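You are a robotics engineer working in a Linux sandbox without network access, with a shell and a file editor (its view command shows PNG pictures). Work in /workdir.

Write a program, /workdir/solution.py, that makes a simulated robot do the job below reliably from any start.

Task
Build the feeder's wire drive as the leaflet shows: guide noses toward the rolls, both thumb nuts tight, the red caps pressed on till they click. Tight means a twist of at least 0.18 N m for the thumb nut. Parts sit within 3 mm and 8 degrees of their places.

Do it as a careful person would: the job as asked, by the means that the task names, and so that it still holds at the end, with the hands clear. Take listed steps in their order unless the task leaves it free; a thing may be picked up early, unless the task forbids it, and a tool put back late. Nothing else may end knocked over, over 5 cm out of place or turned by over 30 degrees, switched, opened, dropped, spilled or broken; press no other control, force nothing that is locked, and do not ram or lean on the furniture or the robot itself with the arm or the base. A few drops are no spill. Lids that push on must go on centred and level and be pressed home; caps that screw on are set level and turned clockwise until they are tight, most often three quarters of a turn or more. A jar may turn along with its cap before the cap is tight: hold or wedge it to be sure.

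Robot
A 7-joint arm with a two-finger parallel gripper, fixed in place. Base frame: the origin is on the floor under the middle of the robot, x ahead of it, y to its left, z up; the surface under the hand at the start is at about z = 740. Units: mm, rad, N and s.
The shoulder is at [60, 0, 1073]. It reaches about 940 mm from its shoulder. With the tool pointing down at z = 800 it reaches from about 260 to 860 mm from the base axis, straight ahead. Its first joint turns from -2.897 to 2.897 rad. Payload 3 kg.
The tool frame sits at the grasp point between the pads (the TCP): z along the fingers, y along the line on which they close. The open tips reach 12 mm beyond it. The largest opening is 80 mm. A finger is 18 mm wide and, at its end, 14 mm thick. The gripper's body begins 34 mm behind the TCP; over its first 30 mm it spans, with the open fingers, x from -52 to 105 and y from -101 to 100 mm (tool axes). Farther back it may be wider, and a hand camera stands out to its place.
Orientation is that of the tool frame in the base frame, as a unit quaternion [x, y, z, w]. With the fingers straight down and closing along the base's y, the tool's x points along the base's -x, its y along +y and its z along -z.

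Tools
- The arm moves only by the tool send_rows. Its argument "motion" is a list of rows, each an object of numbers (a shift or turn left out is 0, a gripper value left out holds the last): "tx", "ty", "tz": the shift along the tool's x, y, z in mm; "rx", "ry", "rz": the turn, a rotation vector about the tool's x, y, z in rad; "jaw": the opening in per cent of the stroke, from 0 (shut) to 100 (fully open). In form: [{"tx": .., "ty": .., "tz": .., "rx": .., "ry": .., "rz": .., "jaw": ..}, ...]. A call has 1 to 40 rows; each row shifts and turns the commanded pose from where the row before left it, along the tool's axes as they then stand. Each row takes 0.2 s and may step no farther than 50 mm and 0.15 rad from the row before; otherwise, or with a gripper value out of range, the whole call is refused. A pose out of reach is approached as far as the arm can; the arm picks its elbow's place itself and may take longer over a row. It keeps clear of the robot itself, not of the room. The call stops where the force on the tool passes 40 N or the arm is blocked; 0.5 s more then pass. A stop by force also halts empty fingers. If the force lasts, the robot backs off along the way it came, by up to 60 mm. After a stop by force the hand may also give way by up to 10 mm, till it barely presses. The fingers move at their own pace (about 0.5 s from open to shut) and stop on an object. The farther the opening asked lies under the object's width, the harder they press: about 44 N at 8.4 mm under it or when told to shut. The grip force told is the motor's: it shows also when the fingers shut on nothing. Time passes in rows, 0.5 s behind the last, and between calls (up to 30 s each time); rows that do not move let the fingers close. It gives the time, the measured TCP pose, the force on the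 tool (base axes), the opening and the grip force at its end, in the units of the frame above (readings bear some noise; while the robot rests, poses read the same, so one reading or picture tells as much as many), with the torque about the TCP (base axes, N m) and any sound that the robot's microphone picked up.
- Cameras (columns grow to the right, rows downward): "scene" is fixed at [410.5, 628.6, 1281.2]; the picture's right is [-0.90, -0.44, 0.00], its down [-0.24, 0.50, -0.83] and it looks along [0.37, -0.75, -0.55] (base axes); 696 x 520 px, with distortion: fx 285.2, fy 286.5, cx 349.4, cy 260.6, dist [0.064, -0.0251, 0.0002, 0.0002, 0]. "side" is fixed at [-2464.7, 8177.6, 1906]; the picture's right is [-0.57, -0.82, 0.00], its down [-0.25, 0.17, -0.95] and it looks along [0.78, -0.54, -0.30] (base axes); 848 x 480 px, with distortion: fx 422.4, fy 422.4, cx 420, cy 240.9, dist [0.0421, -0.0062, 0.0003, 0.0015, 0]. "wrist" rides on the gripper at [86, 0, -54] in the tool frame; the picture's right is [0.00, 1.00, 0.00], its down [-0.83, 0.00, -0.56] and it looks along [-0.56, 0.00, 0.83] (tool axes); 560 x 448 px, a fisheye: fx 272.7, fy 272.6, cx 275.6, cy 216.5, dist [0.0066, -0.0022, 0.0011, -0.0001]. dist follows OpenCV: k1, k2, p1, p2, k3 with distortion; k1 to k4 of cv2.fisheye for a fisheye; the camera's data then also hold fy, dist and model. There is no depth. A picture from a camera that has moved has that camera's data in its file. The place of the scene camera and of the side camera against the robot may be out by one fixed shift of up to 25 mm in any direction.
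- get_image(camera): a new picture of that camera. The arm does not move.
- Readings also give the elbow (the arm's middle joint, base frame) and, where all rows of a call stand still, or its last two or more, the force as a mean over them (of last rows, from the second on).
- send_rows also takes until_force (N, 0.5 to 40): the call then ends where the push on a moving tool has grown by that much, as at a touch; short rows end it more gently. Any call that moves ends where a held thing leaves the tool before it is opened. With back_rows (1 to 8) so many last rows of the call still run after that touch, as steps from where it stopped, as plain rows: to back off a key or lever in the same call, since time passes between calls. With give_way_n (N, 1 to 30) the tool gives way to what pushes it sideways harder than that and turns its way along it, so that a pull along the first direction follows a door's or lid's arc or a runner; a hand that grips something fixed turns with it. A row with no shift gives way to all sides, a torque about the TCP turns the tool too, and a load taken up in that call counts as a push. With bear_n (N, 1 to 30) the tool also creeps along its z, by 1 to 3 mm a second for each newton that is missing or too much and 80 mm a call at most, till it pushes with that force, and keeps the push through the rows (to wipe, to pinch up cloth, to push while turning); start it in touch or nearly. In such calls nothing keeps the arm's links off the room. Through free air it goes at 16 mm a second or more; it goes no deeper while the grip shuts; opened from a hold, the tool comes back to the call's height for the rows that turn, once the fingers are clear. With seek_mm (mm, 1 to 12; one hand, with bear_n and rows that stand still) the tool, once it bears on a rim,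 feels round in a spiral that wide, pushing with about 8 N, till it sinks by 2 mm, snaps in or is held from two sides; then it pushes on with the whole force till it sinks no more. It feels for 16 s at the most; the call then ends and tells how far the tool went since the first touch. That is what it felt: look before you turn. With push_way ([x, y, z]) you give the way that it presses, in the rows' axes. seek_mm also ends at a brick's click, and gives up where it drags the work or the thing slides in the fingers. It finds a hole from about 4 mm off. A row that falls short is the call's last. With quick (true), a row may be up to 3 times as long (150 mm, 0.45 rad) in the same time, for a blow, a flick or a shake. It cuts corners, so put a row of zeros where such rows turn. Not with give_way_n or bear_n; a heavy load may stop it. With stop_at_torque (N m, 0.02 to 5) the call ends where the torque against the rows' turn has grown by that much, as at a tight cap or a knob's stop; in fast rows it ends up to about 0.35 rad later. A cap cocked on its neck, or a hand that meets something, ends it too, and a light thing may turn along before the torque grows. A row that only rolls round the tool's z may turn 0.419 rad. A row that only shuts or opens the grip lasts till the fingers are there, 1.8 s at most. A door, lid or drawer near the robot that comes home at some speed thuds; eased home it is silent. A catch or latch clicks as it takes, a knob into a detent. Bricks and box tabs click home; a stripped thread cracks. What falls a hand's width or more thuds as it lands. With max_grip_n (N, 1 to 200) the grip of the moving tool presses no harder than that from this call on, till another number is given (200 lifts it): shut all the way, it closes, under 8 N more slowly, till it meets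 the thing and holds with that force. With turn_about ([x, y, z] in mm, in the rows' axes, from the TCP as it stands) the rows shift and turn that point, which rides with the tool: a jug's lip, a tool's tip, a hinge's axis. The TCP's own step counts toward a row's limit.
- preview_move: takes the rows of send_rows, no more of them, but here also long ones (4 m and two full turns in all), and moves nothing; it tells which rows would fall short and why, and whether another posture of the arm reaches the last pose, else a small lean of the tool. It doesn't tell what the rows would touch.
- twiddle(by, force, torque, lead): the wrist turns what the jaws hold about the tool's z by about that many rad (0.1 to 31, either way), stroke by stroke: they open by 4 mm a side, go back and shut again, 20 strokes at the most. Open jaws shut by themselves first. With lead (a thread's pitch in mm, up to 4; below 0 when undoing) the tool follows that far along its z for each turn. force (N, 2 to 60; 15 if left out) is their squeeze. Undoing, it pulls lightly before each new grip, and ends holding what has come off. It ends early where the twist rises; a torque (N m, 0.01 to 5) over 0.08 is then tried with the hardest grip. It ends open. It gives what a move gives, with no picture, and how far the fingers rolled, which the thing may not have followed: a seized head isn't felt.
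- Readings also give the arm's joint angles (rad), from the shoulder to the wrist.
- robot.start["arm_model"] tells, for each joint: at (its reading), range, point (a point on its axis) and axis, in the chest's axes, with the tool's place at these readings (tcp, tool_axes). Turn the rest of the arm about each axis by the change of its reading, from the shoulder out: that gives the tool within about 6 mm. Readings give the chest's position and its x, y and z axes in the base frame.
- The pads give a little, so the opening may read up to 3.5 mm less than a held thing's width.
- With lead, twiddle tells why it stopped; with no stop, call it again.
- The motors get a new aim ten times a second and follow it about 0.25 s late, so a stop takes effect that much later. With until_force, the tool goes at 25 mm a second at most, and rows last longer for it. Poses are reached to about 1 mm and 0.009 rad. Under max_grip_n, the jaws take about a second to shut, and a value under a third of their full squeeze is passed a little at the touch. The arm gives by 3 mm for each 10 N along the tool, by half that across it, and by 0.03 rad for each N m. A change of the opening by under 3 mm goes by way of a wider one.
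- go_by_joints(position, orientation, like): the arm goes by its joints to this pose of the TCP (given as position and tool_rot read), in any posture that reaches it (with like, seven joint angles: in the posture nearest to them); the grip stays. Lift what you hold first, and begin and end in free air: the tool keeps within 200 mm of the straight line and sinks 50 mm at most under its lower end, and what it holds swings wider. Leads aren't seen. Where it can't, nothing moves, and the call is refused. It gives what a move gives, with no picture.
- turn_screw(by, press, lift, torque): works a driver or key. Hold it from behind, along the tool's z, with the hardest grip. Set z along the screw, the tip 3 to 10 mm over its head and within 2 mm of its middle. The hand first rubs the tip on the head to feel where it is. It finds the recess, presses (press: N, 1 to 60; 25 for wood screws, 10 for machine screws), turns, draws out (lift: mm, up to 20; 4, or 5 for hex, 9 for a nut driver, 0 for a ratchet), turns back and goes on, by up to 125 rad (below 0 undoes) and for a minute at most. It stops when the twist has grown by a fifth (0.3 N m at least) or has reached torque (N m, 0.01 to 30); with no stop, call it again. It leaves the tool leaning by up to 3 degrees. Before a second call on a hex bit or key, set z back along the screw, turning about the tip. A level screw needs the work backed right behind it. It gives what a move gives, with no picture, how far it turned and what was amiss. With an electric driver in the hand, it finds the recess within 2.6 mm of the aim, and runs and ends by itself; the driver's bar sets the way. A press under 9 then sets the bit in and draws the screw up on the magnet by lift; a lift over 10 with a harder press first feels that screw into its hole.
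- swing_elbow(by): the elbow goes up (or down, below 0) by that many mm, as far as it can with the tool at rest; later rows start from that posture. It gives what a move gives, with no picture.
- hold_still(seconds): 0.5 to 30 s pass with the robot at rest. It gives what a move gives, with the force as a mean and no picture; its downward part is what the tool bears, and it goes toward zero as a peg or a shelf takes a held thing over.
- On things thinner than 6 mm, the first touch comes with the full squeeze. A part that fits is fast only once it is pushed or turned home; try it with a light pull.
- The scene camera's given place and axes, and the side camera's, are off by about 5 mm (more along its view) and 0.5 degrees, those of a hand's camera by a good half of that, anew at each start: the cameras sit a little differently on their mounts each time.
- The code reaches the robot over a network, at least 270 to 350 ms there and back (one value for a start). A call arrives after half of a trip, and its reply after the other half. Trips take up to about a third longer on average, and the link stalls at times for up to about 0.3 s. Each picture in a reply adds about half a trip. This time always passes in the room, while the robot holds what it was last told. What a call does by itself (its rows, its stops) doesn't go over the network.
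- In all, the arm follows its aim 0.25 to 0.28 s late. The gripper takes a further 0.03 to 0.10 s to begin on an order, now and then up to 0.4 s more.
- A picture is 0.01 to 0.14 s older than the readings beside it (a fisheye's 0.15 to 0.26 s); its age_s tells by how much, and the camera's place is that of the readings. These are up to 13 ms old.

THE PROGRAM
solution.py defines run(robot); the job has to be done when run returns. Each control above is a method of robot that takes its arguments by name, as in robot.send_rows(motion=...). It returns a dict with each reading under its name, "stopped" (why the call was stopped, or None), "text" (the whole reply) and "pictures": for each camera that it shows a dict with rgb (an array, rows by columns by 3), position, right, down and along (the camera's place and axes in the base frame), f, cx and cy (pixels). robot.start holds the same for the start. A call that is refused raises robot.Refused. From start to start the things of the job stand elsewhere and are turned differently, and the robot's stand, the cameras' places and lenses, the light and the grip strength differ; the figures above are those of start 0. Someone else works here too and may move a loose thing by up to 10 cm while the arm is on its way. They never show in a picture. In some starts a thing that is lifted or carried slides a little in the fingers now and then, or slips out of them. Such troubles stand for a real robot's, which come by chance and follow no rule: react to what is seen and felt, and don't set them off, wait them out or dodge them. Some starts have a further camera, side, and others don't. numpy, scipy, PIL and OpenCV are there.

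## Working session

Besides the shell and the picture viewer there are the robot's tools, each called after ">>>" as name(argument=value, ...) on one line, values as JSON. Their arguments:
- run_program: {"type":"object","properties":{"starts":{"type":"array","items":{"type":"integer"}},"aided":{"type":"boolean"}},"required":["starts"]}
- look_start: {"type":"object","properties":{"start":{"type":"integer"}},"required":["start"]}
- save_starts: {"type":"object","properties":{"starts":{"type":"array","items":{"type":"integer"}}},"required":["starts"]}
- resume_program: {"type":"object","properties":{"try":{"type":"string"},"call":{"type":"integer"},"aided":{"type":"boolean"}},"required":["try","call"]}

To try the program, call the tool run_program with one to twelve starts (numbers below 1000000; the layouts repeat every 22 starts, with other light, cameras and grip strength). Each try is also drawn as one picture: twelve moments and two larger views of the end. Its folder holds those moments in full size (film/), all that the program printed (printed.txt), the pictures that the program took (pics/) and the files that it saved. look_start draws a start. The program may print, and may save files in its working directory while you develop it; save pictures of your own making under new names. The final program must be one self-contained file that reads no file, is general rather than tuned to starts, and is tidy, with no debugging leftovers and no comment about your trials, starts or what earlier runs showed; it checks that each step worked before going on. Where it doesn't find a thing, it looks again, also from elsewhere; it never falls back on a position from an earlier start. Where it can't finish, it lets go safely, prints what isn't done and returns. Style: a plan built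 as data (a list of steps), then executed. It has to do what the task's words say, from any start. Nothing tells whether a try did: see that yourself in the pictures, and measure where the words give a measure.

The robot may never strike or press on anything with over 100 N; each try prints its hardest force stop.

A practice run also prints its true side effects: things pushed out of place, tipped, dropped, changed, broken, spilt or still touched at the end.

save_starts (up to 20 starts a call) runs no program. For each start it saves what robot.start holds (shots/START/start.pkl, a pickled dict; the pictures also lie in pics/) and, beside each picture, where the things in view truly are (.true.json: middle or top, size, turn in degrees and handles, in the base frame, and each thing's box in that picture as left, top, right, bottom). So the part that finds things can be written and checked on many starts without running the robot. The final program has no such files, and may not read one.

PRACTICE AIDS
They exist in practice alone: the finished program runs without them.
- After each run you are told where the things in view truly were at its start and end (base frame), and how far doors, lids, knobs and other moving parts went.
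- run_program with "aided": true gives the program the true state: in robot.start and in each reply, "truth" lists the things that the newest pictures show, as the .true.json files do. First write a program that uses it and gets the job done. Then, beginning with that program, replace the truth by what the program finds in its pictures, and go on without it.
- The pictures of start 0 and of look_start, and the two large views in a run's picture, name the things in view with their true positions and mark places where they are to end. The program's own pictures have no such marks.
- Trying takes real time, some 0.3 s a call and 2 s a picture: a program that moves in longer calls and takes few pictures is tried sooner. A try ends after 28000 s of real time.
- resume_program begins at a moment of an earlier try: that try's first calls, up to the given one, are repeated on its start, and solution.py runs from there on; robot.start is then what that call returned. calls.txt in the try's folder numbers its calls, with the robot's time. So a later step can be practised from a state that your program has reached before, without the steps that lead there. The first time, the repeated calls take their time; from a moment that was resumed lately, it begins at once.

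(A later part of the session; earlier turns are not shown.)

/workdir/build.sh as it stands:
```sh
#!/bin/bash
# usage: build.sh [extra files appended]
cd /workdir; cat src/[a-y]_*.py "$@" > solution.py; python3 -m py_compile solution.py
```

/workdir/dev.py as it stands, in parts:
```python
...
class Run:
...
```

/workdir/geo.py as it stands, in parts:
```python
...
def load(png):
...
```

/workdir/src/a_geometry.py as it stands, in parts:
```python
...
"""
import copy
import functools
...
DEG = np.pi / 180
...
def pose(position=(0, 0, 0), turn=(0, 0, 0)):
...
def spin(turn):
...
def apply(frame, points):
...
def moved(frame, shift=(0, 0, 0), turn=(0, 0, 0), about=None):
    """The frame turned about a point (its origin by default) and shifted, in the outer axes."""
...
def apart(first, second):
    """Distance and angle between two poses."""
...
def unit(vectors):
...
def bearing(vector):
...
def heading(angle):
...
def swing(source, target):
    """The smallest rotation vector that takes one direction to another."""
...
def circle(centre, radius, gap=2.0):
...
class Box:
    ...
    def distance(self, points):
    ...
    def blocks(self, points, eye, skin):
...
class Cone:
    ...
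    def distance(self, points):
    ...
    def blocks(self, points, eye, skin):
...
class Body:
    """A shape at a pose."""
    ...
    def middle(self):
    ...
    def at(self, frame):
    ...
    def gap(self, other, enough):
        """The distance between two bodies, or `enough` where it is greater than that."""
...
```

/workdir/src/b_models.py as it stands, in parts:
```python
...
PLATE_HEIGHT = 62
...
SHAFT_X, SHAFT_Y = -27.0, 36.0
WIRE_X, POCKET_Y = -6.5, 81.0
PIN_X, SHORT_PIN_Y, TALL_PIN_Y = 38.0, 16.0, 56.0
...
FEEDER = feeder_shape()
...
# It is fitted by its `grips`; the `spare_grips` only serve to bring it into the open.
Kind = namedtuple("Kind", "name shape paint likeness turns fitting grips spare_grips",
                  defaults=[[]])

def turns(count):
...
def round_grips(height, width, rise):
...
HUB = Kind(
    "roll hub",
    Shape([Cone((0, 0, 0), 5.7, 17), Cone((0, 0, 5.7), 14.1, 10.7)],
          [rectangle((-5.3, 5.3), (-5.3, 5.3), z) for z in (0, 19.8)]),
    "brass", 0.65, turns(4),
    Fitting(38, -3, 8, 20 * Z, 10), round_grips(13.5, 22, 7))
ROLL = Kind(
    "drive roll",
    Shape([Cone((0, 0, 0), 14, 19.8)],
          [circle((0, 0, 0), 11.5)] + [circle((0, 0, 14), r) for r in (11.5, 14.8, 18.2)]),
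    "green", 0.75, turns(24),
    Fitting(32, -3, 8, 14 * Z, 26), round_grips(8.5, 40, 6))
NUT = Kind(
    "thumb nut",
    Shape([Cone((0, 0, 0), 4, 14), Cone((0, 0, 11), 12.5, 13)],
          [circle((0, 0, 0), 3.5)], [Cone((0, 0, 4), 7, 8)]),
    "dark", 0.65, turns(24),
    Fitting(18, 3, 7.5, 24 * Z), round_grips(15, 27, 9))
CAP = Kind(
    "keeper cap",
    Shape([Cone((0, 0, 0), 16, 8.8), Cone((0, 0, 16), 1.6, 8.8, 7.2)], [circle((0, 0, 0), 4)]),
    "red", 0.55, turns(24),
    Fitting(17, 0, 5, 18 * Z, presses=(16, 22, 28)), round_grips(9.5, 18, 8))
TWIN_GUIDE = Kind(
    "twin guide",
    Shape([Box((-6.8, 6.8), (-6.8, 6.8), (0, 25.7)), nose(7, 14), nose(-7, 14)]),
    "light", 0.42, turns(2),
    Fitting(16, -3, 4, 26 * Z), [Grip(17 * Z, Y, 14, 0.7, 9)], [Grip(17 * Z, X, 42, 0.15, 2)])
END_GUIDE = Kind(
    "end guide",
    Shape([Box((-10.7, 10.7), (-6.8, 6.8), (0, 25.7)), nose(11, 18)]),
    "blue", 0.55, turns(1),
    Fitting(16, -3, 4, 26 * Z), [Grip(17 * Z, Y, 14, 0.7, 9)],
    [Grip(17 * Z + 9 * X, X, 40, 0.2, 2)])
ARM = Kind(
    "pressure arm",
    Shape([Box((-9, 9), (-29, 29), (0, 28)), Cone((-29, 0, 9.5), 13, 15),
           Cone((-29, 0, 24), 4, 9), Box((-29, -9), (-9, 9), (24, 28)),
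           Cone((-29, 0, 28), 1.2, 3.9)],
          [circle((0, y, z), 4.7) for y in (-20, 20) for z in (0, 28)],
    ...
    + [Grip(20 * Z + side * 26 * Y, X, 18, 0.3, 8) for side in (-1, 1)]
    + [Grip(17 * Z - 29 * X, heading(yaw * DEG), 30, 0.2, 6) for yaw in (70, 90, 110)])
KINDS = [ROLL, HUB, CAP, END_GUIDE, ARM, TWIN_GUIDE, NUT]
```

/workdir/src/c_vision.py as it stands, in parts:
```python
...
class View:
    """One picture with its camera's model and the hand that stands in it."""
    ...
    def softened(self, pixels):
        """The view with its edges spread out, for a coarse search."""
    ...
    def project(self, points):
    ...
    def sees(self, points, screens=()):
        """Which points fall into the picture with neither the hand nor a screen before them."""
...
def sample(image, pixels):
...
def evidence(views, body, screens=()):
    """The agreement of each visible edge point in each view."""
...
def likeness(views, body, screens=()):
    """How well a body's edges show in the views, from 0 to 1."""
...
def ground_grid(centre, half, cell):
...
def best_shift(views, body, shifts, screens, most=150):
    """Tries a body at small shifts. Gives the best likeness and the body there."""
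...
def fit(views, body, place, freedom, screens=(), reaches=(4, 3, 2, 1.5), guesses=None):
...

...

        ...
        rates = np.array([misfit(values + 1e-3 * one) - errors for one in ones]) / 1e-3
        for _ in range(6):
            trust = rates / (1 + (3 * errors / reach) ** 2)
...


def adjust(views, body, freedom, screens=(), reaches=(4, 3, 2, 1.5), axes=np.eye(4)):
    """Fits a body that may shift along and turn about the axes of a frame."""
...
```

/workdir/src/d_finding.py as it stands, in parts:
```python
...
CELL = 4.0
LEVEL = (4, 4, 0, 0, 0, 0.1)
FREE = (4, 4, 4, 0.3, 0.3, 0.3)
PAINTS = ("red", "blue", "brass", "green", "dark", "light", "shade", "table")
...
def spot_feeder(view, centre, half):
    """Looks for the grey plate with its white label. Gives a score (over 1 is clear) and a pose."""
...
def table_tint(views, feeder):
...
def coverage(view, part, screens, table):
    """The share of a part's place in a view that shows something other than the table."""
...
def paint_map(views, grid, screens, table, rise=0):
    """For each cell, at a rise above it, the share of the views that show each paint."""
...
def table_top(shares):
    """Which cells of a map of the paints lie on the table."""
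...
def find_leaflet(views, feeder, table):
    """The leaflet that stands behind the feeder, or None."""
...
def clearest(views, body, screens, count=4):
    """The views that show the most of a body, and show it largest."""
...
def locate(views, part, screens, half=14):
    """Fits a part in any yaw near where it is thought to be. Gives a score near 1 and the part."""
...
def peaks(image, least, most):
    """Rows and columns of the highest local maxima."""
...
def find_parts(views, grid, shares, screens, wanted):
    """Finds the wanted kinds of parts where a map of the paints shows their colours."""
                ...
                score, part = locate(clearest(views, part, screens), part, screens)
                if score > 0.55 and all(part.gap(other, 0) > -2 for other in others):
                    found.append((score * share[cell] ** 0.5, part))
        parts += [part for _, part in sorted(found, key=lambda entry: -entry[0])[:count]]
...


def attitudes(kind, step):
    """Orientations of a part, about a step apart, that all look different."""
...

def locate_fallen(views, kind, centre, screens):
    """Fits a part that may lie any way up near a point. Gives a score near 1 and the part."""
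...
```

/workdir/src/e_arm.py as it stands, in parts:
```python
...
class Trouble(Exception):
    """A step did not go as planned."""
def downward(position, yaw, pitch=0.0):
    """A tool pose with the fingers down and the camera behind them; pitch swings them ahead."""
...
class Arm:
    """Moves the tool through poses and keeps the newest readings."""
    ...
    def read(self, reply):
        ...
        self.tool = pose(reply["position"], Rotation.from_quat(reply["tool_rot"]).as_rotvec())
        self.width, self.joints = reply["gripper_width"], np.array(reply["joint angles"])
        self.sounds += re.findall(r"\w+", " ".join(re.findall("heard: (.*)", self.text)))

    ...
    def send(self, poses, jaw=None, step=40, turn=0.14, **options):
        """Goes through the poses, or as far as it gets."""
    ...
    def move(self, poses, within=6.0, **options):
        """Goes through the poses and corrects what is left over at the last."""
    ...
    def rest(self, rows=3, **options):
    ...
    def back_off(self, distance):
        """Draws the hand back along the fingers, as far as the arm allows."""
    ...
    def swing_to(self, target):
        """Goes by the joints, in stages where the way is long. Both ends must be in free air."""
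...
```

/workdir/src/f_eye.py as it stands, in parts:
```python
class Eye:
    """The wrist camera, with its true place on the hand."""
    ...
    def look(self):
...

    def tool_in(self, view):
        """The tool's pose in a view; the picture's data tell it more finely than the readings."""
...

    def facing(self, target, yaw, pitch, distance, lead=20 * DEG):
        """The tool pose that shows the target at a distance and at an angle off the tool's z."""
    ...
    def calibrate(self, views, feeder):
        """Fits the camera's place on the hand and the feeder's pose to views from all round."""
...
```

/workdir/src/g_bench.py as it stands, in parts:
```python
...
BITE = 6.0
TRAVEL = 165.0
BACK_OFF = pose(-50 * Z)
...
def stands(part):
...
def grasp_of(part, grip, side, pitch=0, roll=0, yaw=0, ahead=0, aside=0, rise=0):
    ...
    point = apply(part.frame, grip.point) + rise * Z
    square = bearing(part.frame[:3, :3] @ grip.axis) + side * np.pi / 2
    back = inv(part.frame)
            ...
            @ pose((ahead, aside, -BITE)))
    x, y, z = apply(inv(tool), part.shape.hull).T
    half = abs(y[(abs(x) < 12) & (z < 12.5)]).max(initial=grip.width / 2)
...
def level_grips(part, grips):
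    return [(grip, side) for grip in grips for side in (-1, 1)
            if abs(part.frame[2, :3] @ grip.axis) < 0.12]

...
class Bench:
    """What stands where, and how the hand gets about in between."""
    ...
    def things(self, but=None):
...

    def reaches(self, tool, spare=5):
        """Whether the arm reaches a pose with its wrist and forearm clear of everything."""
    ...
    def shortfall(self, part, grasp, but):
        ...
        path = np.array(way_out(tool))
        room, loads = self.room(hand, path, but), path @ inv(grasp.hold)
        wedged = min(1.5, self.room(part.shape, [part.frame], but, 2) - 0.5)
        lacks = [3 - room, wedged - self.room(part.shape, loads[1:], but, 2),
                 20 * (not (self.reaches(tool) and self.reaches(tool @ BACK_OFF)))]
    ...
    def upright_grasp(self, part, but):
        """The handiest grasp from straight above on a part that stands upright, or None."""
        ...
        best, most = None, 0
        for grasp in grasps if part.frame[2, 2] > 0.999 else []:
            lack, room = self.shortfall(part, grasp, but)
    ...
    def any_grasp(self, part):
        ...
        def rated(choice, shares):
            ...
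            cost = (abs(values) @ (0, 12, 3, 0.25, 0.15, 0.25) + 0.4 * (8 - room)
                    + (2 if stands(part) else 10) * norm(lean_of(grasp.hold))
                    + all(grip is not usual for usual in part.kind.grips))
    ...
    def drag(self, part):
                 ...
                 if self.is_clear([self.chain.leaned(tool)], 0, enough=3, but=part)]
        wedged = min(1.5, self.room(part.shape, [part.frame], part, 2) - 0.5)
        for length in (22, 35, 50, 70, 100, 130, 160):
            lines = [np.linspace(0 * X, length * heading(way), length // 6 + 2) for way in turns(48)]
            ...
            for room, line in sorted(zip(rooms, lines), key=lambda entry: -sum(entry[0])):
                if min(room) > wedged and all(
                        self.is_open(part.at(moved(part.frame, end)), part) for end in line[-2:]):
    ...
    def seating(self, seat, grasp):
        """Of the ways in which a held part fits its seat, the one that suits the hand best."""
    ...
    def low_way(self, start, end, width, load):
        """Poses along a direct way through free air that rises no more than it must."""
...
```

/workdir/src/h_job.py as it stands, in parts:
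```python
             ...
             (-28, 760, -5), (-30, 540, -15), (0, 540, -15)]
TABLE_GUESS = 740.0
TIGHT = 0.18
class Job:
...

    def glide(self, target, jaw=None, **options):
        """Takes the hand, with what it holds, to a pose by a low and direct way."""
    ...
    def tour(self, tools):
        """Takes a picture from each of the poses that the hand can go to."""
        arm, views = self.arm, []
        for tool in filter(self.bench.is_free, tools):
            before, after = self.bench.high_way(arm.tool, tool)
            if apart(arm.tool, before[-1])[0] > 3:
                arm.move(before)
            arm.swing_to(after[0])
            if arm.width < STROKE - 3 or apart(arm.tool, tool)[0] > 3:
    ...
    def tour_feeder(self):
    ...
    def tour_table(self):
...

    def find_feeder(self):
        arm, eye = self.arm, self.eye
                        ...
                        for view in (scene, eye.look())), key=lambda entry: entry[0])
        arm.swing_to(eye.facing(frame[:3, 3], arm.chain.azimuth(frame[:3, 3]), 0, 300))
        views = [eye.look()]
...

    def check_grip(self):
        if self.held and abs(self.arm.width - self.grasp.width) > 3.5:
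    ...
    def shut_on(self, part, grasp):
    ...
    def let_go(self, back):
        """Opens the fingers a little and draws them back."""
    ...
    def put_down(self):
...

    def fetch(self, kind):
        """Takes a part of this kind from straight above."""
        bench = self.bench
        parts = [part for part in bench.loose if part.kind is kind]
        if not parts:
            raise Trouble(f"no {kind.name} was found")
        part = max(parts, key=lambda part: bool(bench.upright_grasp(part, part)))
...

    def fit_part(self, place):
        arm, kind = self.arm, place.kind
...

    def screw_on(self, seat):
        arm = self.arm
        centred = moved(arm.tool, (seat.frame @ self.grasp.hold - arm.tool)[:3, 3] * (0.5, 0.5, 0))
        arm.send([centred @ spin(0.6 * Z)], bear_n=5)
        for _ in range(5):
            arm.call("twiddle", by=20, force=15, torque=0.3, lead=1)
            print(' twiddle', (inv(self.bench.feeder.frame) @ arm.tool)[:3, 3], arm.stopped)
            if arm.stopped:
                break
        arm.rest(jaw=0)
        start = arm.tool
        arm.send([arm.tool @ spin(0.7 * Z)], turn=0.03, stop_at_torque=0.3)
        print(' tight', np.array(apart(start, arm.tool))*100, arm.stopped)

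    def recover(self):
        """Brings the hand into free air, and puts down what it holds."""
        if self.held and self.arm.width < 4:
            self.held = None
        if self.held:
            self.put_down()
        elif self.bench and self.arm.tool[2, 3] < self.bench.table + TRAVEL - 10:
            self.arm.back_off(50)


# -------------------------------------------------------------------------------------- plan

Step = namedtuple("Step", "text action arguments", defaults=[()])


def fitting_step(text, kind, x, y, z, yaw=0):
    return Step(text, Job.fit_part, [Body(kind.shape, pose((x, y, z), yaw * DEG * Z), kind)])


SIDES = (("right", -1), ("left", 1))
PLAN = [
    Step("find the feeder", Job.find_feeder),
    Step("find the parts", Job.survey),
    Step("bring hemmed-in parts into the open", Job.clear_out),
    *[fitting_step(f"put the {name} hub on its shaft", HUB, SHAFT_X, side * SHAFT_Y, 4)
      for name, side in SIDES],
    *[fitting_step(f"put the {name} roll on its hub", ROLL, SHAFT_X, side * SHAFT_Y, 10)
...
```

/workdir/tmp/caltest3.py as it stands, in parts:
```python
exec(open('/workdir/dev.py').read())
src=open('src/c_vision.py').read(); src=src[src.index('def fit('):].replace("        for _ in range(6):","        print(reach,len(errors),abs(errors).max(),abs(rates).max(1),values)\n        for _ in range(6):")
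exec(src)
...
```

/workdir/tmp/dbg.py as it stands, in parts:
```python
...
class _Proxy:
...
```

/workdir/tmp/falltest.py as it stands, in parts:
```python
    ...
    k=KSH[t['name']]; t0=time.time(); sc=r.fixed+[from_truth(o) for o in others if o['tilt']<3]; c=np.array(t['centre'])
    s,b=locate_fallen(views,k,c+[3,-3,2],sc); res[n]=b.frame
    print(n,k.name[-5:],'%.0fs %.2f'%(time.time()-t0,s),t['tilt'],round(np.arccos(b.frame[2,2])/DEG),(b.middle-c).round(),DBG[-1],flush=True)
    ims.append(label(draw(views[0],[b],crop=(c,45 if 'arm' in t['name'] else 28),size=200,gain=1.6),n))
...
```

```bash
cd /workdir && cp -r src tmp/src_026 && python3 - <<'E'
import re
def sub(f,a,b,n=1):
    s=open(f).read(); assert s.count(a)>=1,(f,a); open(f,'w').write(s.replace(a,b) if n==0 else s.replace(a,b,n))
def between(f,a,b,new):
    s=open(f).read(); i=s.index(a); j=s.index(b,i) if b else len(s); open(f,'w').write(s[:i]+new+s[j:])
B='src/b_models.py'; D='src/d_finding.py'; G='src/g_bench.py'; H='src/h_job.py'; A='src/e_arm.py'; F='src/f_eye.py'
sub(B,'''Kind = namedtuple("Kind", "name shape paint likeness turns fitting grips spare_grips",
                  defaults=[[]])''','''# `telltale` is the place of a hole or rivet that tells its two ends apart.
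Kind = namedtuple("Kind", "name shape paint likeness turns fitting grips spare_grips telltale",
                  defaults=[[], None])''')
sub(B,'round_grips(15, 27, 9))','round_grips(15, 27, 9), telltale=(0, 0, 0))')
sub(B,'presses=(16, 22, 28)), round_grips(9.5, 18, 8))','presses=(16, 22, 28)), round_grips(9.5, 18, 8), telltale=(0, 0, 0))')
sub(B,'for yaw in (70, 90, 110)])','for yaw in (70, 90, 110)],\n    telltale=(-29, 0, 29))')
between(D,'def locate_fallen',None,'''def flipped(part, axis):
    return part.at(moved(part.frame, turn=np.pi * part.frame[:3, :3] @ axis, about=part.pivot))


def shows_telltale(views, part, screens):
    """Above 0 where a part's hole or rivet is seen at its place, below 0 where that is plain."""
    frame, vote = part.frame @ pose(part.kind.telltale), 0
    outward = frame[:3, 2] * np.sign(part.kind.telltale[2] - part.shape.middle[2])
    rings = [apply(frame, circle((0, 0, 0), radius)[:, :3]) for radius in (1.5, 5.5)]
    for view in views:
        if view.sees(rings[1], screens).all():
            inner, outer = (np.median(sample(view.rgb, view.project(ring)), 0) for ring in rings)
            step = abs(np.log((inner + 10) / (outer + 10))).max()
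            vote += max(0, unit(view.eye - frame[:3, 3]) @ outward) ** 2 * min(step - 0.12, 0.1)
    return vote


def locate_fallen(views, guess, screens):
    """Fits a part that may lie any way up near a guess. Gives a score near 1 and the part."""
    kind, size = guess.kind, guess.shape.radius
    cube = np.array(list(itertools.product(range(-4, 5), repeat=3)))
    parts = [guess.at(pose(guess.middle) @ turn @ pose(-kind.shape.middle))
             for turn in attitudes(kind, 22.5 * DEG)]
    for cell, count in ((0.15 * size, 80), (0.06 * size, 16)):
        soft = [view.softened(0.45 * cell * view.focal[0] / norm(view.eye - guess.middle))
                for view in views]
        found = [best_shift(soft, part, cell * cube, (), 80) for part in parts]
        parts = [part for _, part in sorted(found, key=lambda entry: -entry[0])[:count]]

    def fitted(part):
        return adjust(views, part, FREE, screens, (6, 4, 3, 2, 1.5))

    def merit(part):
        return sum(np.array(evidence(views, part, screens)) - 0.15)

    best = max(map(fitted, parts + [guess]), key=merit)
    best = max([best] + [fitted(flipped(best, axis)) for axis in (X, Y, Z)], key=merit)
    if kind.telltale:
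        other = flipped(best, X)
        if shows_telltale(views, other, screens) > shows_telltale(views, best, screens) + (
                0.01 + 0.03 * best.frame[:3, 2] @ guess.frame[:3, 2]):
            best = other
    return likeness(views, best, screens) / kind.likeness, best


def settled(views, part, screens, table):
    """A fitted part, set upright where it can only be standing."""
    on_table = abs(part.frame[2, 3] - table) < 2.5
    tilt = swing(part.frame[:3, 2], Z)
    if norm(tilt) > (15 if on_table else 4) * DEG:
        return part
    frame = moved(part.frame, turn=tilt, about=part.middle)
    frame = moved(frame, on_table * (table - frame[2, 3]) * Z)
    return adjust(views, part.at(frame), LEVEL, screens, (2, 1.5))


def changes(before, after, feeder):
    """Places over the plate where two views from one pose differ, each with how clearly."""
    grid = ground_grid(12 * Z, 130, CELL / 2)
    over_plate, grid = (abs(grid[..., :2]) < (75, 125)).all(-1), apply(feeder.frame, grid)
    change = np.subtract(*(np.log(sample(view.rgb, view.project(grid)) + 10)
                           for view in (before, after)))
    change = np.minimum(3 * abs(change - np.median(change, (0, 1))).max(-1), 1)
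    change = cv2.GaussianBlur(change * over_plate, (0, 0), 4)
    return [(grid[cell] + rise * unit(after.eye - grid[cell]), change[cell])
            for cell in peaks(change, 0.3, 3) for rise in (0, 14, 28)]


def find_stray(views, kind, places, screens, known):
    """Finds a part, any way up, at one of the places; it is none of the known ones. Or None."""
    best, most = None, 0.2
    for place, weight in places:
        guess = Body(kind.shape, pose(place - kind.shape.middle), kind)
        if all(other.distance(place) > 5 for other in known):
            score, part = locate_fallen(clearest(views, guess, screens), guess, screens)
            print(' stray', kind.name, place, round(weight, 2), round(score, 2))
            if score * weight > most and all(other.distance(part.middle) > 0 for other in known):
                best, most = part, score * weight
    return best
''')
between(G,'    square = bearing(part.frame','    x, y, z = apply(inv(tool), part.shape.hull)','''    axis = side * part.frame[:3, :3] @ grip.axis
    square = downward(point, bearing(axis) - np.pi / 2, pitch)
    square = moved(square, turn=swing(square[:3, 1], axis))
    back = inv(part.frame)
    hold = back @ square @ pose((ahead, 0, -BITE))
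    tool = back @ moved(square, turn=yaw * Z) @ spin(roll * X) @ pose((ahead, aside, -BITE))
''')
sub(G,'@ grip.axis) < 0.12]','@ grip.axis) < 0.6]')
sub(G,'if part.frame[2, 2] > 0.999 else','if stands(part) else')
sub(G,'''        room, loads = self.room(hand, path, but), path @ inv(grasp.hold)
        wedged = min(1.5, self.room(part.shape, [part.frame], but, 2) - 0.5)
        lacks = [3 - room, wedged - self.room(part.shape, loads[1:], but, 2),''','''        room, loads = self.room(hand, path, but), path @ inv(grasp.hold)
        lacks = [3 - room, self.room_needed(part, but) - self.room(part.shape, loads[1:], but, 2),''')
sub(G,'''        wedged = min(1.5, self.room(part.shape, [part.frame], part, 2) - 0.5)
''','''        needed = self.room_needed(part, part)
''')
sub(G,'if min(room) > wedged and','if min(room) > needed and')
sub(G,'''    def reaches(self''','''    def room_needed(self, part, but):
        """The room that a part must keep as it is moved; none where it sits round a pin."""
        room = self.room(part.shape, [part.frame], but, 2)
        return room - 0.5 if room > -3 else -np.inf

    def reaches(self''')
between(F,'    def tool_in','    def facing','')
sub(A,'''        self.width, self.joints = reply["gripper_width"], np.array(reply["joint angles"])
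''','''        self.width, self.squeeze = reply["gripper_width"], reply["finger_force"]
        self.joints = np.array(reply["joint angles"])
''')
E
grep -h " sight" runs/02[236]*/dbg.txt | awk '{k=$5" "$6; s=$3; if(!(k in m)||s<m[k])m[k]=s; t[k]+=s; n[k]++} END{for(k in m)print k,m[k],t[k]/n[k],n[k]}'; grep -h " sight.*twin" runs/02[236]*/dbg.txt | awk '{printf "%s/%s ",$3,$4}'; echo; grep -h " sight.*nut" runs/026*/dbg.txt| awk '{printf "%s/%s ",$3,$4}'; echo; grep -h "press" runs/02[236]*/dbg.txt | grep -o "\['.*" | sort | uniq -c
cat > tmp/t4.py <<'E'
exec(open('/workdir/dev.py').read())
import os
for name in sorted(glob.glob('runs/02[2356]*')):
    try: r=Run(os.path.basename(name))
    except Exception as e: continue
    vs=[r.view(i) for i in r.looks[1:10]]
    print('%s %.2f %.2f;'%(name[9:],likeness(vs,r.fixed[1],[r.feeder]),likeness(vs,r.feeder)),end=' ')
E
python3 tmp/t4.py; ls shots | wc -l
```

```text
pressure arm 0.67 0.953824 34
end guide 0.65 0.900962 52
twin guide 0.97 1.15864 22
drive roll 0.84 1.05321 56
keeper cap 0.40 0.81561 41
thumb nut 0.68 0.983095 42
roll hub 0.59 0.937551 49
1.29/0.76 1.20/0.68 1.19/0.67 1.30/0.78 1.19/0.82 1.03/0.70 1.22/0.67 1.31/0.67 1.19/0.71 0.97/0.55 1.03/0.57 1.10/0.74 1.21/0.71 1.33/0.72 1.17/0.71 1.00/0.64 1.12/0.78 1.25/0.72 1.31/0.77 1.03/0.71 0.98/0.55 1.07/0.57 
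1.12/0.68 0.98/0.78 1.06/0.80 1.04/0.80 1.07/0.74 1.17/0.59 1.02/0.74 1.00/0.76 0.99/0.73 0.93/0.85 1.07/0.77 0.90/0.91 0.83/0.97 1.14/0.90 1.10/0.86 0.97/0.85 
     10 ['snap', 'snap']
     24 ['snap']
      2 ['thud', 'snap', 'snap']
      4 ['thud', 'snap']
     10 ['thud']
start0 0.92 0.62; start1 0.96 0.64; start14 0.96 0.62; start2 0.96 0.62; start6 0.95 0.66; start7 0.94 0.61; start8 0.96 0.61; start9 0.95 0.62; start15 0.95 0.61; start17 0.95 0.60; start3 0.95 0.63; start4 0.95 0.62; start1 0.96 0.64; start10 0.95 0.62; start14 0.96 0.62; start5 0.95 0.61; start15 0.96 0.61; start16 0.96 0.64; start4 0.95 0.62; start7 0.95 0.61; start9 0.96 0.64; 24
```

```bash
cd /workdir && python3 - <<'E'
import pickle,glob,re,collections
c=collections.Counter(); ex=[]
for f in sorted(glob.glob('runs/02[236]*/log.pkl')):
    log=pickle.load(open(f,'rb'))[0]; last=None
    for i,l in enumerate(log):
        if len(l)<5: continue
        if l[3]: last=l[3][0]
        m=re.findall('heard: (.*)',l[2]['text'])
        if m: c[(last,l[4].split('fit_part')[-1],m[0][:60])]+=1
        if m and 'thud' in m[0]: ex.append((f.split('/')[1],i))
for k,v in c.most_common(): print(v,k)
print(ex[-4:])
E
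```

```text
11 ('keeper cap', '/press/send/call', 'snap')
10 ('keeper cap', '/press/send', 'snap')
3 ('keeper cap', '/insert/rest/send/call', 'snap')
2 ('keeper cap', '/let_go/rest/send', 'snap')
1 ('end guide', '/insert/go/move/send', 'thud')
1 ('thumb nut', '/fetch/bring_out/put_down/go/move/send', 'thud')
1 ('keeper cap', '/insert/rest/send', 'snap')
[('022_start8', 337), ('022_start9', 230)]
```

```bash
cd /workdir && cat > tmp/ed.py <<'E'
import re
def sub(f,a,b,n=1):
    s=open(f).read(); assert s.count(a)>=1,(f,a); open(f,'w').write(s.replace(a,b) if n==0 else s.replace(a,b,n))
def between(f,a,b,new):
    s=open(f).read(); i=s.index(a); j=s.index(b,i) if b else len(s); open(f,'w').write(s[:i]+new+s[j:])
GE='src/a_geometry.py'; B='src/b_models.py'; C='src/c_vision.py'; D='src/d_finding.py'; G='src/g_bench.py'; H='src/h_job.py'; A='src/e_arm.py'; F='src/f_eye.py'
E
python3 - <<'E'
exec(open('tmp/ed.py').read())
sub(B,'"light", 0.42','"light", 0.5')
sub(D,'''                if score > 0.55 and all(part.gap(other, 0) > -2 for other in others):
                    found.append((score * share[cell] ** 0.5, part))''','''                merit = score * share[cell] ** 0.5
                if score > 0.55 and merit > 0.42 and all(part.gap(other, 0) > -2 for other in others):
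                    found.append((merit, part))''')
between(H,'TABLE_GUESS = ','    def glide','''# Looks at a part: distance, pitch, lead; and the yaws to choose from for one look or for four.
CLOSE_LOOKS = [(190, 0, 25), (230, 0, 15), (260, 20, 20), (280, 0, 0)]
ONE_SIDE = [(0, 45, -45, 90, -90, 135, 180)]
ALL_SIDES = [(170, 135), (80, 55), (-80, -55), (0, 25, -25)]
TABLE_GUESS = 740.0
NUT_TORQUE = 0.3


class Job:
    """The steps of the work."""

    def __init__(self, robot, seats):
        self.robot, self.empty_seats = robot, seats
        self.arm = Arm(robot)
        self.eye = Eye(self.arm)
        self.bench = self.tint = self.overview = self.held = self.grasp = None
        self.close_views, self.upset_kinds = [], set()
        self.feeder_guesses = self.look_around()

''')
between(H,'    def find_feeder','        arm.swing_to(eye.facing','''    def look_over(self):
        """A view of the feeder from above, always from the same pose."""
        centre = self.bench.feeder.frame[:3, 3]
        tools = (self.eye.facing(centre, self.arm.chain.azimuth(centre), pitch * DEG, far)
                 for far in (260, 320) for pitch in (0, 15, 30))
        return self.tour(itertools.islice(filter(self.bench.is_free, tools), 1))

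    def look_around(self):
        """Yields the likeliest pose of the feeder, each time from a further direction."""
        centre = (TABLE_GUESS + PLATE_HEIGHT) * Z
        views = [View(self.robot.get_image(camera="scene")["pictures"]["scene"]), self.eye.look()]
        for azimuth in itertools.cycle(np.array([0, 50, 100, 25, -50, -100, -25]) * DEG):
            yield max((spot_feeder(view, centre, 1000) for view in views),
                      key=lambda entry: entry[0])[1]
            self.arm.swing_to(downward(centre + 480 * heading(azimuth) + 300 * Z, azimuth))
            views = [self.eye.look()]

    def find_feeder(self):
        arm, eye, frame = self.arm, self.eye, next(self.feeder_guesses)
''')
E
grep -n "Trouble" src/e_arm.py | head -3
```

```text
8:class Trouble(Exception):
119:            raise Trouble(f"a move was refused ({refusal})") from refusal
149:                raise Trouble(f"the hand did not arrive ({self.stopped})")
```

```bash
cd /workdir && python3 - <<'E'
exec(open('tmp/ed.py').read())
sub(H,'''        self.feeder_guesses = self.look_around()
''','''        self.cameras, self.lookouts = ["scene", "wrist"], itertools.cycle(LOOKOUTS)
''')
sub(H,'''TABLE_GUESS = 740.0
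''','''# Azimuths from which to look for a feeder that was not found.
LOOKOUTS = [0, 50, 100, -50, 25, -100, -25]
PLATE_GUESS = (740 + PLATE_HEIGHT) * Z
''')
between(H,'    def look_around','    def check_grip','''    def find_feeder(self):
        arm, eye = self.arm, self.eye
        views = [View(self.robot.get_image(camera=name)["pictures"][name]) for name in self.cameras]
        _, frame = max((spot_feeder(view, PLATE_GUESS, 1000) for view in views),
                       key=lambda entry: entry[0])
        arm.swing_to(eye.facing(frame[:3, 3], arm.chain.azimuth(frame[:3, 3]), 0, 300))
        views = [eye.look()]
        frame = spot_feeder(views[0], frame[:3, 3], 240)[1]
        fits = [adjust(views, Body(FEEDER, frame @ spin(turn * Z)), (10, 10, 10, 0, 0, 0.1),
                       reaches=(10, 6, 4, 2)) for turn in turns(2)]
        self.bench = Bench(arm.chain, max(fits, key=lambda body: likeness(views, body)))
        print('flip', [round(likeness(views, body),2) for body in fits])
        if likeness(views, self.bench.feeder) < 0.3:
            raise Trouble("the feeder was not seen")
        views += self.tour_feeder()
        feeder = eye.calibrate(views, self.bench.feeder)
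        print('feeder', feeder.frame[:3,3], likeness(views, feeder), len(views))
        if likeness(views, feeder) < 0.45:
            raise Trouble("the feeder was not made out")
        self.tint = table_tint(views, feeder)
        leaflet = find_leaflet(views, feeder, self.tint)
        if leaflet is None:
            raise Trouble("the leaflet was not made out")
        self.bench, self.close_views = Bench(arm.chain, feeder), views
        self.bench.fixed.append(leaflet)
        self.overview = self.look_over()

    def survey(self):
        """Finds the parts that are still to be fitted, and the open spots of the table."""
        bench = self.bench
        views, self.close_views = (self.close_views or self.tour_feeder()) + self.tour_table(), []
        grid = ground_grid(apply(bench.feeder.frame, -PLATE_HEIGHT * Z), 600, CELL)
        radius = norm((grid - bench.chain.shoulder)[..., :2], axis=-1)
        shares = paint_map(views, grid, bench.fixed, self.tint, 16)
        shares *= (table_top(shares) & (radius < 930))[..., None]
        bare = cv2.distanceTransform(np.uint8(shares[..., -1] > 0.5), cv2.DIST_L2, 5) * CELL > 55
        bench.spots = grid[::5, ::5][(bare & (radius > 430) & (radius < 720))[::5, ::5]]
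        missing = [seat.kind for seat in self.empty_seats]
        bench.loose = find_parts(views, grid, shares, bench.fixed, missing)
        print('survey', len(bench.loose), 'of', len(missing), len(bench.spots))
        for part in bench.loose:
            missing.remove(part.kind)
        for kind in missing:
            self.find_missing(kind, views, blotches(grid, shares))

    def find_missing(self, kind, views, places):
        """Looks for a part that has tipped over, or lies on the feeder."""
        bench = self.bench
        places += [(self.on_feeder(seat).middle + 4 * Z, 0.7)
                   for seat in self.empty_seats if seat.kind is kind]
        places += changes(self.overview, self.look_over(), bench.feeder)
        known = bench.loose + [part for part in bench.fixed if part.kind is kind]
        part = find_stray(views, kind, places, bench.fixed, known)
        if part is None:
            raise Trouble(f"one {kind.name} was not found")
        bench.loose.append(part)
        self.upset_kinds.add(kind.name)

    def close_looks(self, part, sides):
        """For each side, the free pose that shows the most of a part."""
        ahead, others = self.arm.chain.azimuth(part.middle), self.bench.things(part)

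        def hidden(tool):
            eye = (tool @ self.eye.mount)[:3, 3]
            return round(5 * np.any([other.blocks(part.hull, eye) for other in others], 0).mean())

        for yaws in sides:
            tools = [self.eye.facing(part.middle, ahead + yaw * DEG, pitch * DEG, far, lead * DEG)
                     for far, pitch, lead in CLOSE_LOOKS for yaw in yaws]
            yield from itertools.islice(filter(self.bench.is_free, sorted(tools, key=hidden)), 1)

    def sight(self, part):
        """Looks at a loose part from close by and corrects its pose."""
        others, upset = self.bench.things(part), part.kind.name in self.upset_kinds
        views = self.tour(self.close_looks(part, ALL_SIDES if upset else ONE_SIDE))
        if not views:
            return
        if upset:
            score, found = locate_fallen(views, part, others)
            found = settled(views, found, others, self.bench.table)
        else:
            score, found = locate(views, part, others, 10)
        print(' sight %.2f %.2f' % (score, coverage(views[-1], found, others, self.tint)), part.kind.name, (found.frame - part.frame)[:3, 3], 'tilt %.0f' % (np.arccos(min(1, found.frame[2, 2])) / DEG))
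        if score + 0.3 * coverage(views[-1], found, others, self.tint) < (0.5 if upset else 0.62):
            raise Trouble(f"the {part.kind.name} is not where it was")
        part.frame = found.frame

''')
sub(H,'''        return self.tour(itertools.islice(filter(self.bench.is_free, tools), 1))

    def find_feeder''','''        for tool in filter(self.bench.is_free, tools):
            return self.tour([tool])[0]
        raise Trouble("the hand has no room over the feeder")

    def find_feeder''')
between(H,'    def fetch','        for _ in range(6):','''    def fetch(self, kind):
        """Takes a part of this kind from straight above; first one that lies on the feeder."""
        bench = self.bench
        part = max((part for part in bench.loose if part.kind is kind), key=lambda part: (
            part.middle[2] > bench.table + PLATE_HEIGHT, bool(bench.upright_grasp(part, part))))
''')
between(H,'    def fit_part',None,'''    def screw_on(self, seat):
        """Runs the held nut down its stud till it resists the torque."""
        arm = self.arm
        centred = moved(arm.tool, (seat.frame @ self.grasp.hold - arm.tool)[:3, 3] * (0.5, 0.5, 0))
        arm.send([centred @ spin(0.6 * Z)], bear_n=5, stop_at_torque=NUT_TORQUE)
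        for _ in range(8):
            arm.call("twiddle", by=20, force=15, torque=NUT_TORQUE, lead=1)
            print(' twiddle', (inv(self.bench.feeder.frame) @ arm.tool)[:3, 3], arm.stopped)
            if arm.stopped:
                arm.rest(jaw=0)
                arm.send([arm.tool @ spin(0.7 * Z)], turn=0.03, stop_at_torque=NUT_TORQUE)
                print(' tight', arm.stopped)
                if "torque grew" in str(arm.stopped):
                    return
        raise Trouble("the thumb nut does not come tight")

    def fit_part(self, place):
        arm, kind = self.arm, place.kind
        self.fetch(kind)
        grasp, seat = self.grasp, self.on_feeder(place)
        off = inv(seat.frame) @ arm.tool @ self.held.frame
        in_seat = kind in (NUT, CAP) and norm(off[:3, 3]) < kind.fitting.entered
        if not in_seat:
            seat = self.bench.seating(seat, grasp)
            self.glide(moved(seat.frame @ grasp.hold, kind.fitting.clear * Z))
        for _ in range(3):
            if not in_seat:
                arm.sounds.clear()
                self.insert(seat)
            self.held = None
            if kind is NUT:
                self.screw_on(seat)
            self.let_go(28)
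            height = self.press(seat)
            if abs(height) < 2.5 and (kind is not CAP or self.clicked()):
                self.bench.fixed.append(seat)
                self.empty_seats.remove(place)
                return
            if height < -2.5:
                break
            stuck, in_seat = seat.at(moved(seat.frame, height * Z)), kind is NUT
            arm.rest(jaw=grasp.opening)
            arm.move([stuck.frame @ grasp.tool], 1, step=5, until_force=8)
            self.shut_on(stuck, grasp._replace(hold=grasp.tool))
        raise Trouble(f"the {kind.name} does not sit in its place")

    def stand_clear(self):
        """Lifts the open hand off the work, and notes how the feeder looks."""
        self.overview = self.look_over()

    def free_hand(self):
        """Puts down what the hand holds, and brings it into free air."""
        arm = self.arm
        if self.held:
            self.upset_kinds.add(self.held.kind.name)
        if self.held and arm.width > 4:
            self.put_down()
        elif arm.squeeze > 5:
            self.let_go(50)
        elif self.bench and arm.tool[2, 3] < self.bench.table + TRAVEL - 10:
            arm.back_off(50)
        self.held = None

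    def recover(self):
        """Frees the hand after a trouble, and looks at everything again."""
        self.free_hand()
        if self.overview:
            self.survey()
        else:
            azimuth, self.cameras = next(self.lookouts) * DEG, ["wrist"]
            self.arm.swing_to(downward(PLATE_GUESS + 480 * heading(azimuth) + 300 * Z, azimuth))

    def give_up(self):
        """Lets go safely: on an open spot if it can, else on whatever lies below."""
        arm = self.arm
        with contextlib.suppress(Trouble):
            self.free_hand()
        with contextlib.suppress(Trouble):
            if self.held and arm.width > 4:
                arm.send([moved(arm.tool, (self.bench.table - arm.tool[2, 3]) * Z)],
                         step=5, until_force=4)
                self.let_go(50)


# -------------------------------------------------------------------------------------- plan

Step = namedtuple("Step", "text action arguments", defaults=[()])
ATTEMPTS = 8

# The leaflet's order: what is done, with which part, and its seat as x, y, z and yaw in degrees.
ASSEMBLY = [
    ("put the right hub on its shaft", HUB, (SHAFT_X, -SHAFT_Y, 4), 0),
    ("put the left hub on its shaft", HUB, (SHAFT_X, SHAFT_Y, 4), 0),
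    ("put the right roll on its hub", ROLL, (SHAFT_X, -SHAFT_Y, 10), 0),
    ("put the left roll on its hub", ROLL, (SHAFT_X, SHAFT_Y, 10), 0),
    ("screw the right thumb nut tight", NUT, (SHAFT_X, -SHAFT_Y, 24), 0),
    ("screw the left thumb nut tight", NUT, (SHAFT_X, SHAFT_Y, 24), 0),
    ("set the twin guide into its pocket", TWIN_GUIDE, (WIRE_X, 0, 0), 90),
    ("set the right end guide into its pocket", END_GUIDE, (WIRE_X, -POCKET_Y, 0), 90),
    ("set the left end guide into its pocket", END_GUIDE, (WIRE_X, POCKET_Y, 0), -90),
    ("put the right pressure arm on its pins", ARM, (PIN_X, -SHAFT_Y, 0), 0),
    ("put the left pressure arm on its pins", ARM, (PIN_X, SHAFT_Y, 0), 0),
    ("press the right red cap on", CAP, (PIN_X, -TALL_PIN_Y, 29), 0),
    ("press the left red cap on", CAP, (PIN_X, TALL_PIN_Y, 29), 0),
]


def make_plan():
    plan = [Step("find the feeder", Job.find_feeder),
            Step("find the parts", Job.survey),
            Step("bring hemmed-in parts into the open", Job.clear_out)]
    for text, kind, position, yaw in ASSEMBLY:
        plan += [Step(text, Job.fit_part, [Body(kind.shape, pose(position, yaw * DEG * Z), kind)]),
                 Step("take the hand clear", Job.stand_clear)]
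    return plan


def carry_out(job, step):
    """Tries a step till it has worked; tells whether it did."""
    for attempt in range(ATTEMPTS):
        try:
            if attempt:
                job.recover()
            step.action(job, *step.arguments)
            return True
        except Trouble as trouble:
            print(f"Trouble at '{step.text}': {trouble}")
    return False


def run(robot):
    plan = make_plan()
    job = Job(robot, [seat for step in plan for seat in step.arguments])
    for index, step in enumerate(plan):
        print(' step', step.text)
        if not carry_out(job, step):
            job.give_up()
            print("Not done:", "; ".join(dict.fromkeys(step.text for step in plan[index:])))
            return
    print("Done: all parts are seated, both thumb nuts are tight and both caps have clicked.")
''')
sub(GE,'import copy','import contextlib\nimport copy')
E
grep -h flip runs/02[2356]*/dbg.txt | sed 's/np.float64//g; s/.*flip//' | tr '\n' ' '; ./build.sh tmp/dbg.py
sed -i 's/locate_fallen(views,k,c+\[3,-3,2\],sc)/locate_fallen(views,Body(k.shape,pose(c+[3,-3,2]-k.shape.middle),k),sc); b=settled(views,b,sc,r.feeder.frame[2,3]-62)/; s/,DBG\[-1\]//' tmp/falltest.py; python3 tmp/falltest.py
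```

```text
 [(0.56), (0.24)]  [(0.58), (0.24)]  [(0.56), (0.22)]  [(0.56), (0.23)]  [(0.59), (0.23)]  [(0.55), (0.23)]  [(0.53), (0.23)]  [(0.6), (0.25)]  [(0.52), (0.23)]  [(0.55), (0.22)]  [(0.55), (0.25)]  [(0.56), (0.25)]  [(0.57), (0.23)]  [(0.55), (0.23)]  [(0.57), (0.22)]  [(0.57), (0.24)]  [(0.53), (0.23)]  [(0.56), (0.24)]  [(0.58), (0.24)]  [(0.55), (0.23)]  [(0.59), (0.24)] 0 b nut 2s 0.27 91 92 [ 0. -0. -1.]
1 b nut 2s 0.76 0 0 [-0.  0. -1.]
2 guide 4s 1.08 90 89 [ 0. -0. -0.]
3 e arm 12s 0.38 42 23 [ 33. -15.  -7.]
4 r cap 2s 1.01 0 0 [ 0. -1. -1.]
5 r cap 2s 0.43 66 62 [ 1. -1.  0.]
6 b nut 2s 0.57 180 179 [-0.  0.  1.]
7 b nut 2s 0.98 0 0 [-0.  0. -0.]
8 b nut 2s 0.61 0 0 [-0.  0. -1.]
9 guide 4s 0.93 180 179 [ 1.  1. -1.]
10 e arm 12s 0.89 6 6 [ 0.  0. -0.]
11 r cap 1s 1.15 0 0 [-0. -0. -0.]
12 r cap 2s 0.99 0 0 [ 0.  0. -0.]
13  roll 3s 0.87 0 0 [-0. -0. -1.]
14 b nut 3s 0.82 0 0 [-0.  0. -1.]
15 e arm 14s 0.87 180 179 [ 1.  0. -0.]
16 r cap 2s 0.89 0 0 [-0.  0. -1.]
17 b nut 3s 0.60 91 91 [ 0. -0. -1.]
18 b nut 3s 0.75 19 17 [-1. -0. -1.]
19 guide 6s 1.07 45 43 [-0.  0.  1.]
20 r cap 0s 0.73 180 178 [-1.  0.  6.]
```

```bash
cd /workdir && python3 - <<'E'
exec(open('tmp/ed.py').read())
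sub(D,'def changes(before','''def blotches(grid, shares):
    """Places where a map of the paints shows something on the table, each with how clearly."""
    share = cv2.GaussianBlur(shares[..., :PAINTS.index("shade")].sum(-1), (0, 0), 2)
    return [(grid[cell] + 12 * Z, share[cell] ** 0.5) for cell in peaks(share, 0.15, 40)]


def changes(before''')
sub(D,'''        if all(other.distance(place) > 5 for other in known):''','''        if weight > most and all(other.distance(place) > 8 for other in known):''')
sub(D,'''    for place, weight in places:''','''    for place, weight in sorted(places, key=lambda entry: -entry[1]):''')
E
cat > tmp/inject.py <<'E'

_glide = Job.glide; _D = {'n': 0, 'rng': None, 'kinds': set()}
def _g(self, target, jaw=None, **o):
    import sys
    if _D['rng'] is None: _D['rng'] = np.random.default_rng(int(abs(self.bench.loose[0].middle[1])) + SEED)
    rng = _D['rng']; a = self.arm
    if self.held and sys._getframe(1).f_code.co_name == 'fit_part' and self.held.kind.name not in _D['kinds'] and rng.random() < .6:
        _D['kinds'].add(self.held.kind.name)
        way = self.bench.low_way(a.tool @ BACK_OFF, target, a.width, self.held)
        rows = a.rows(way, 40, .14); i = rng.integers(1, len(rows)); rows[i]['jaw'] = (a.width + 8) / .8
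        a.call('send_rows', motion=rows[:i + 4]); a.back_off(25); a.rest(jaw=0)
        raise Trouble(f'injected {i}/{len(rows)}')
    return _glide(self, target, jaw, **o)
Job.glide = _g
SEED = 0
E
./build.sh tmp/inject.py tmp/dbg.py
```

```text
(no output)
```

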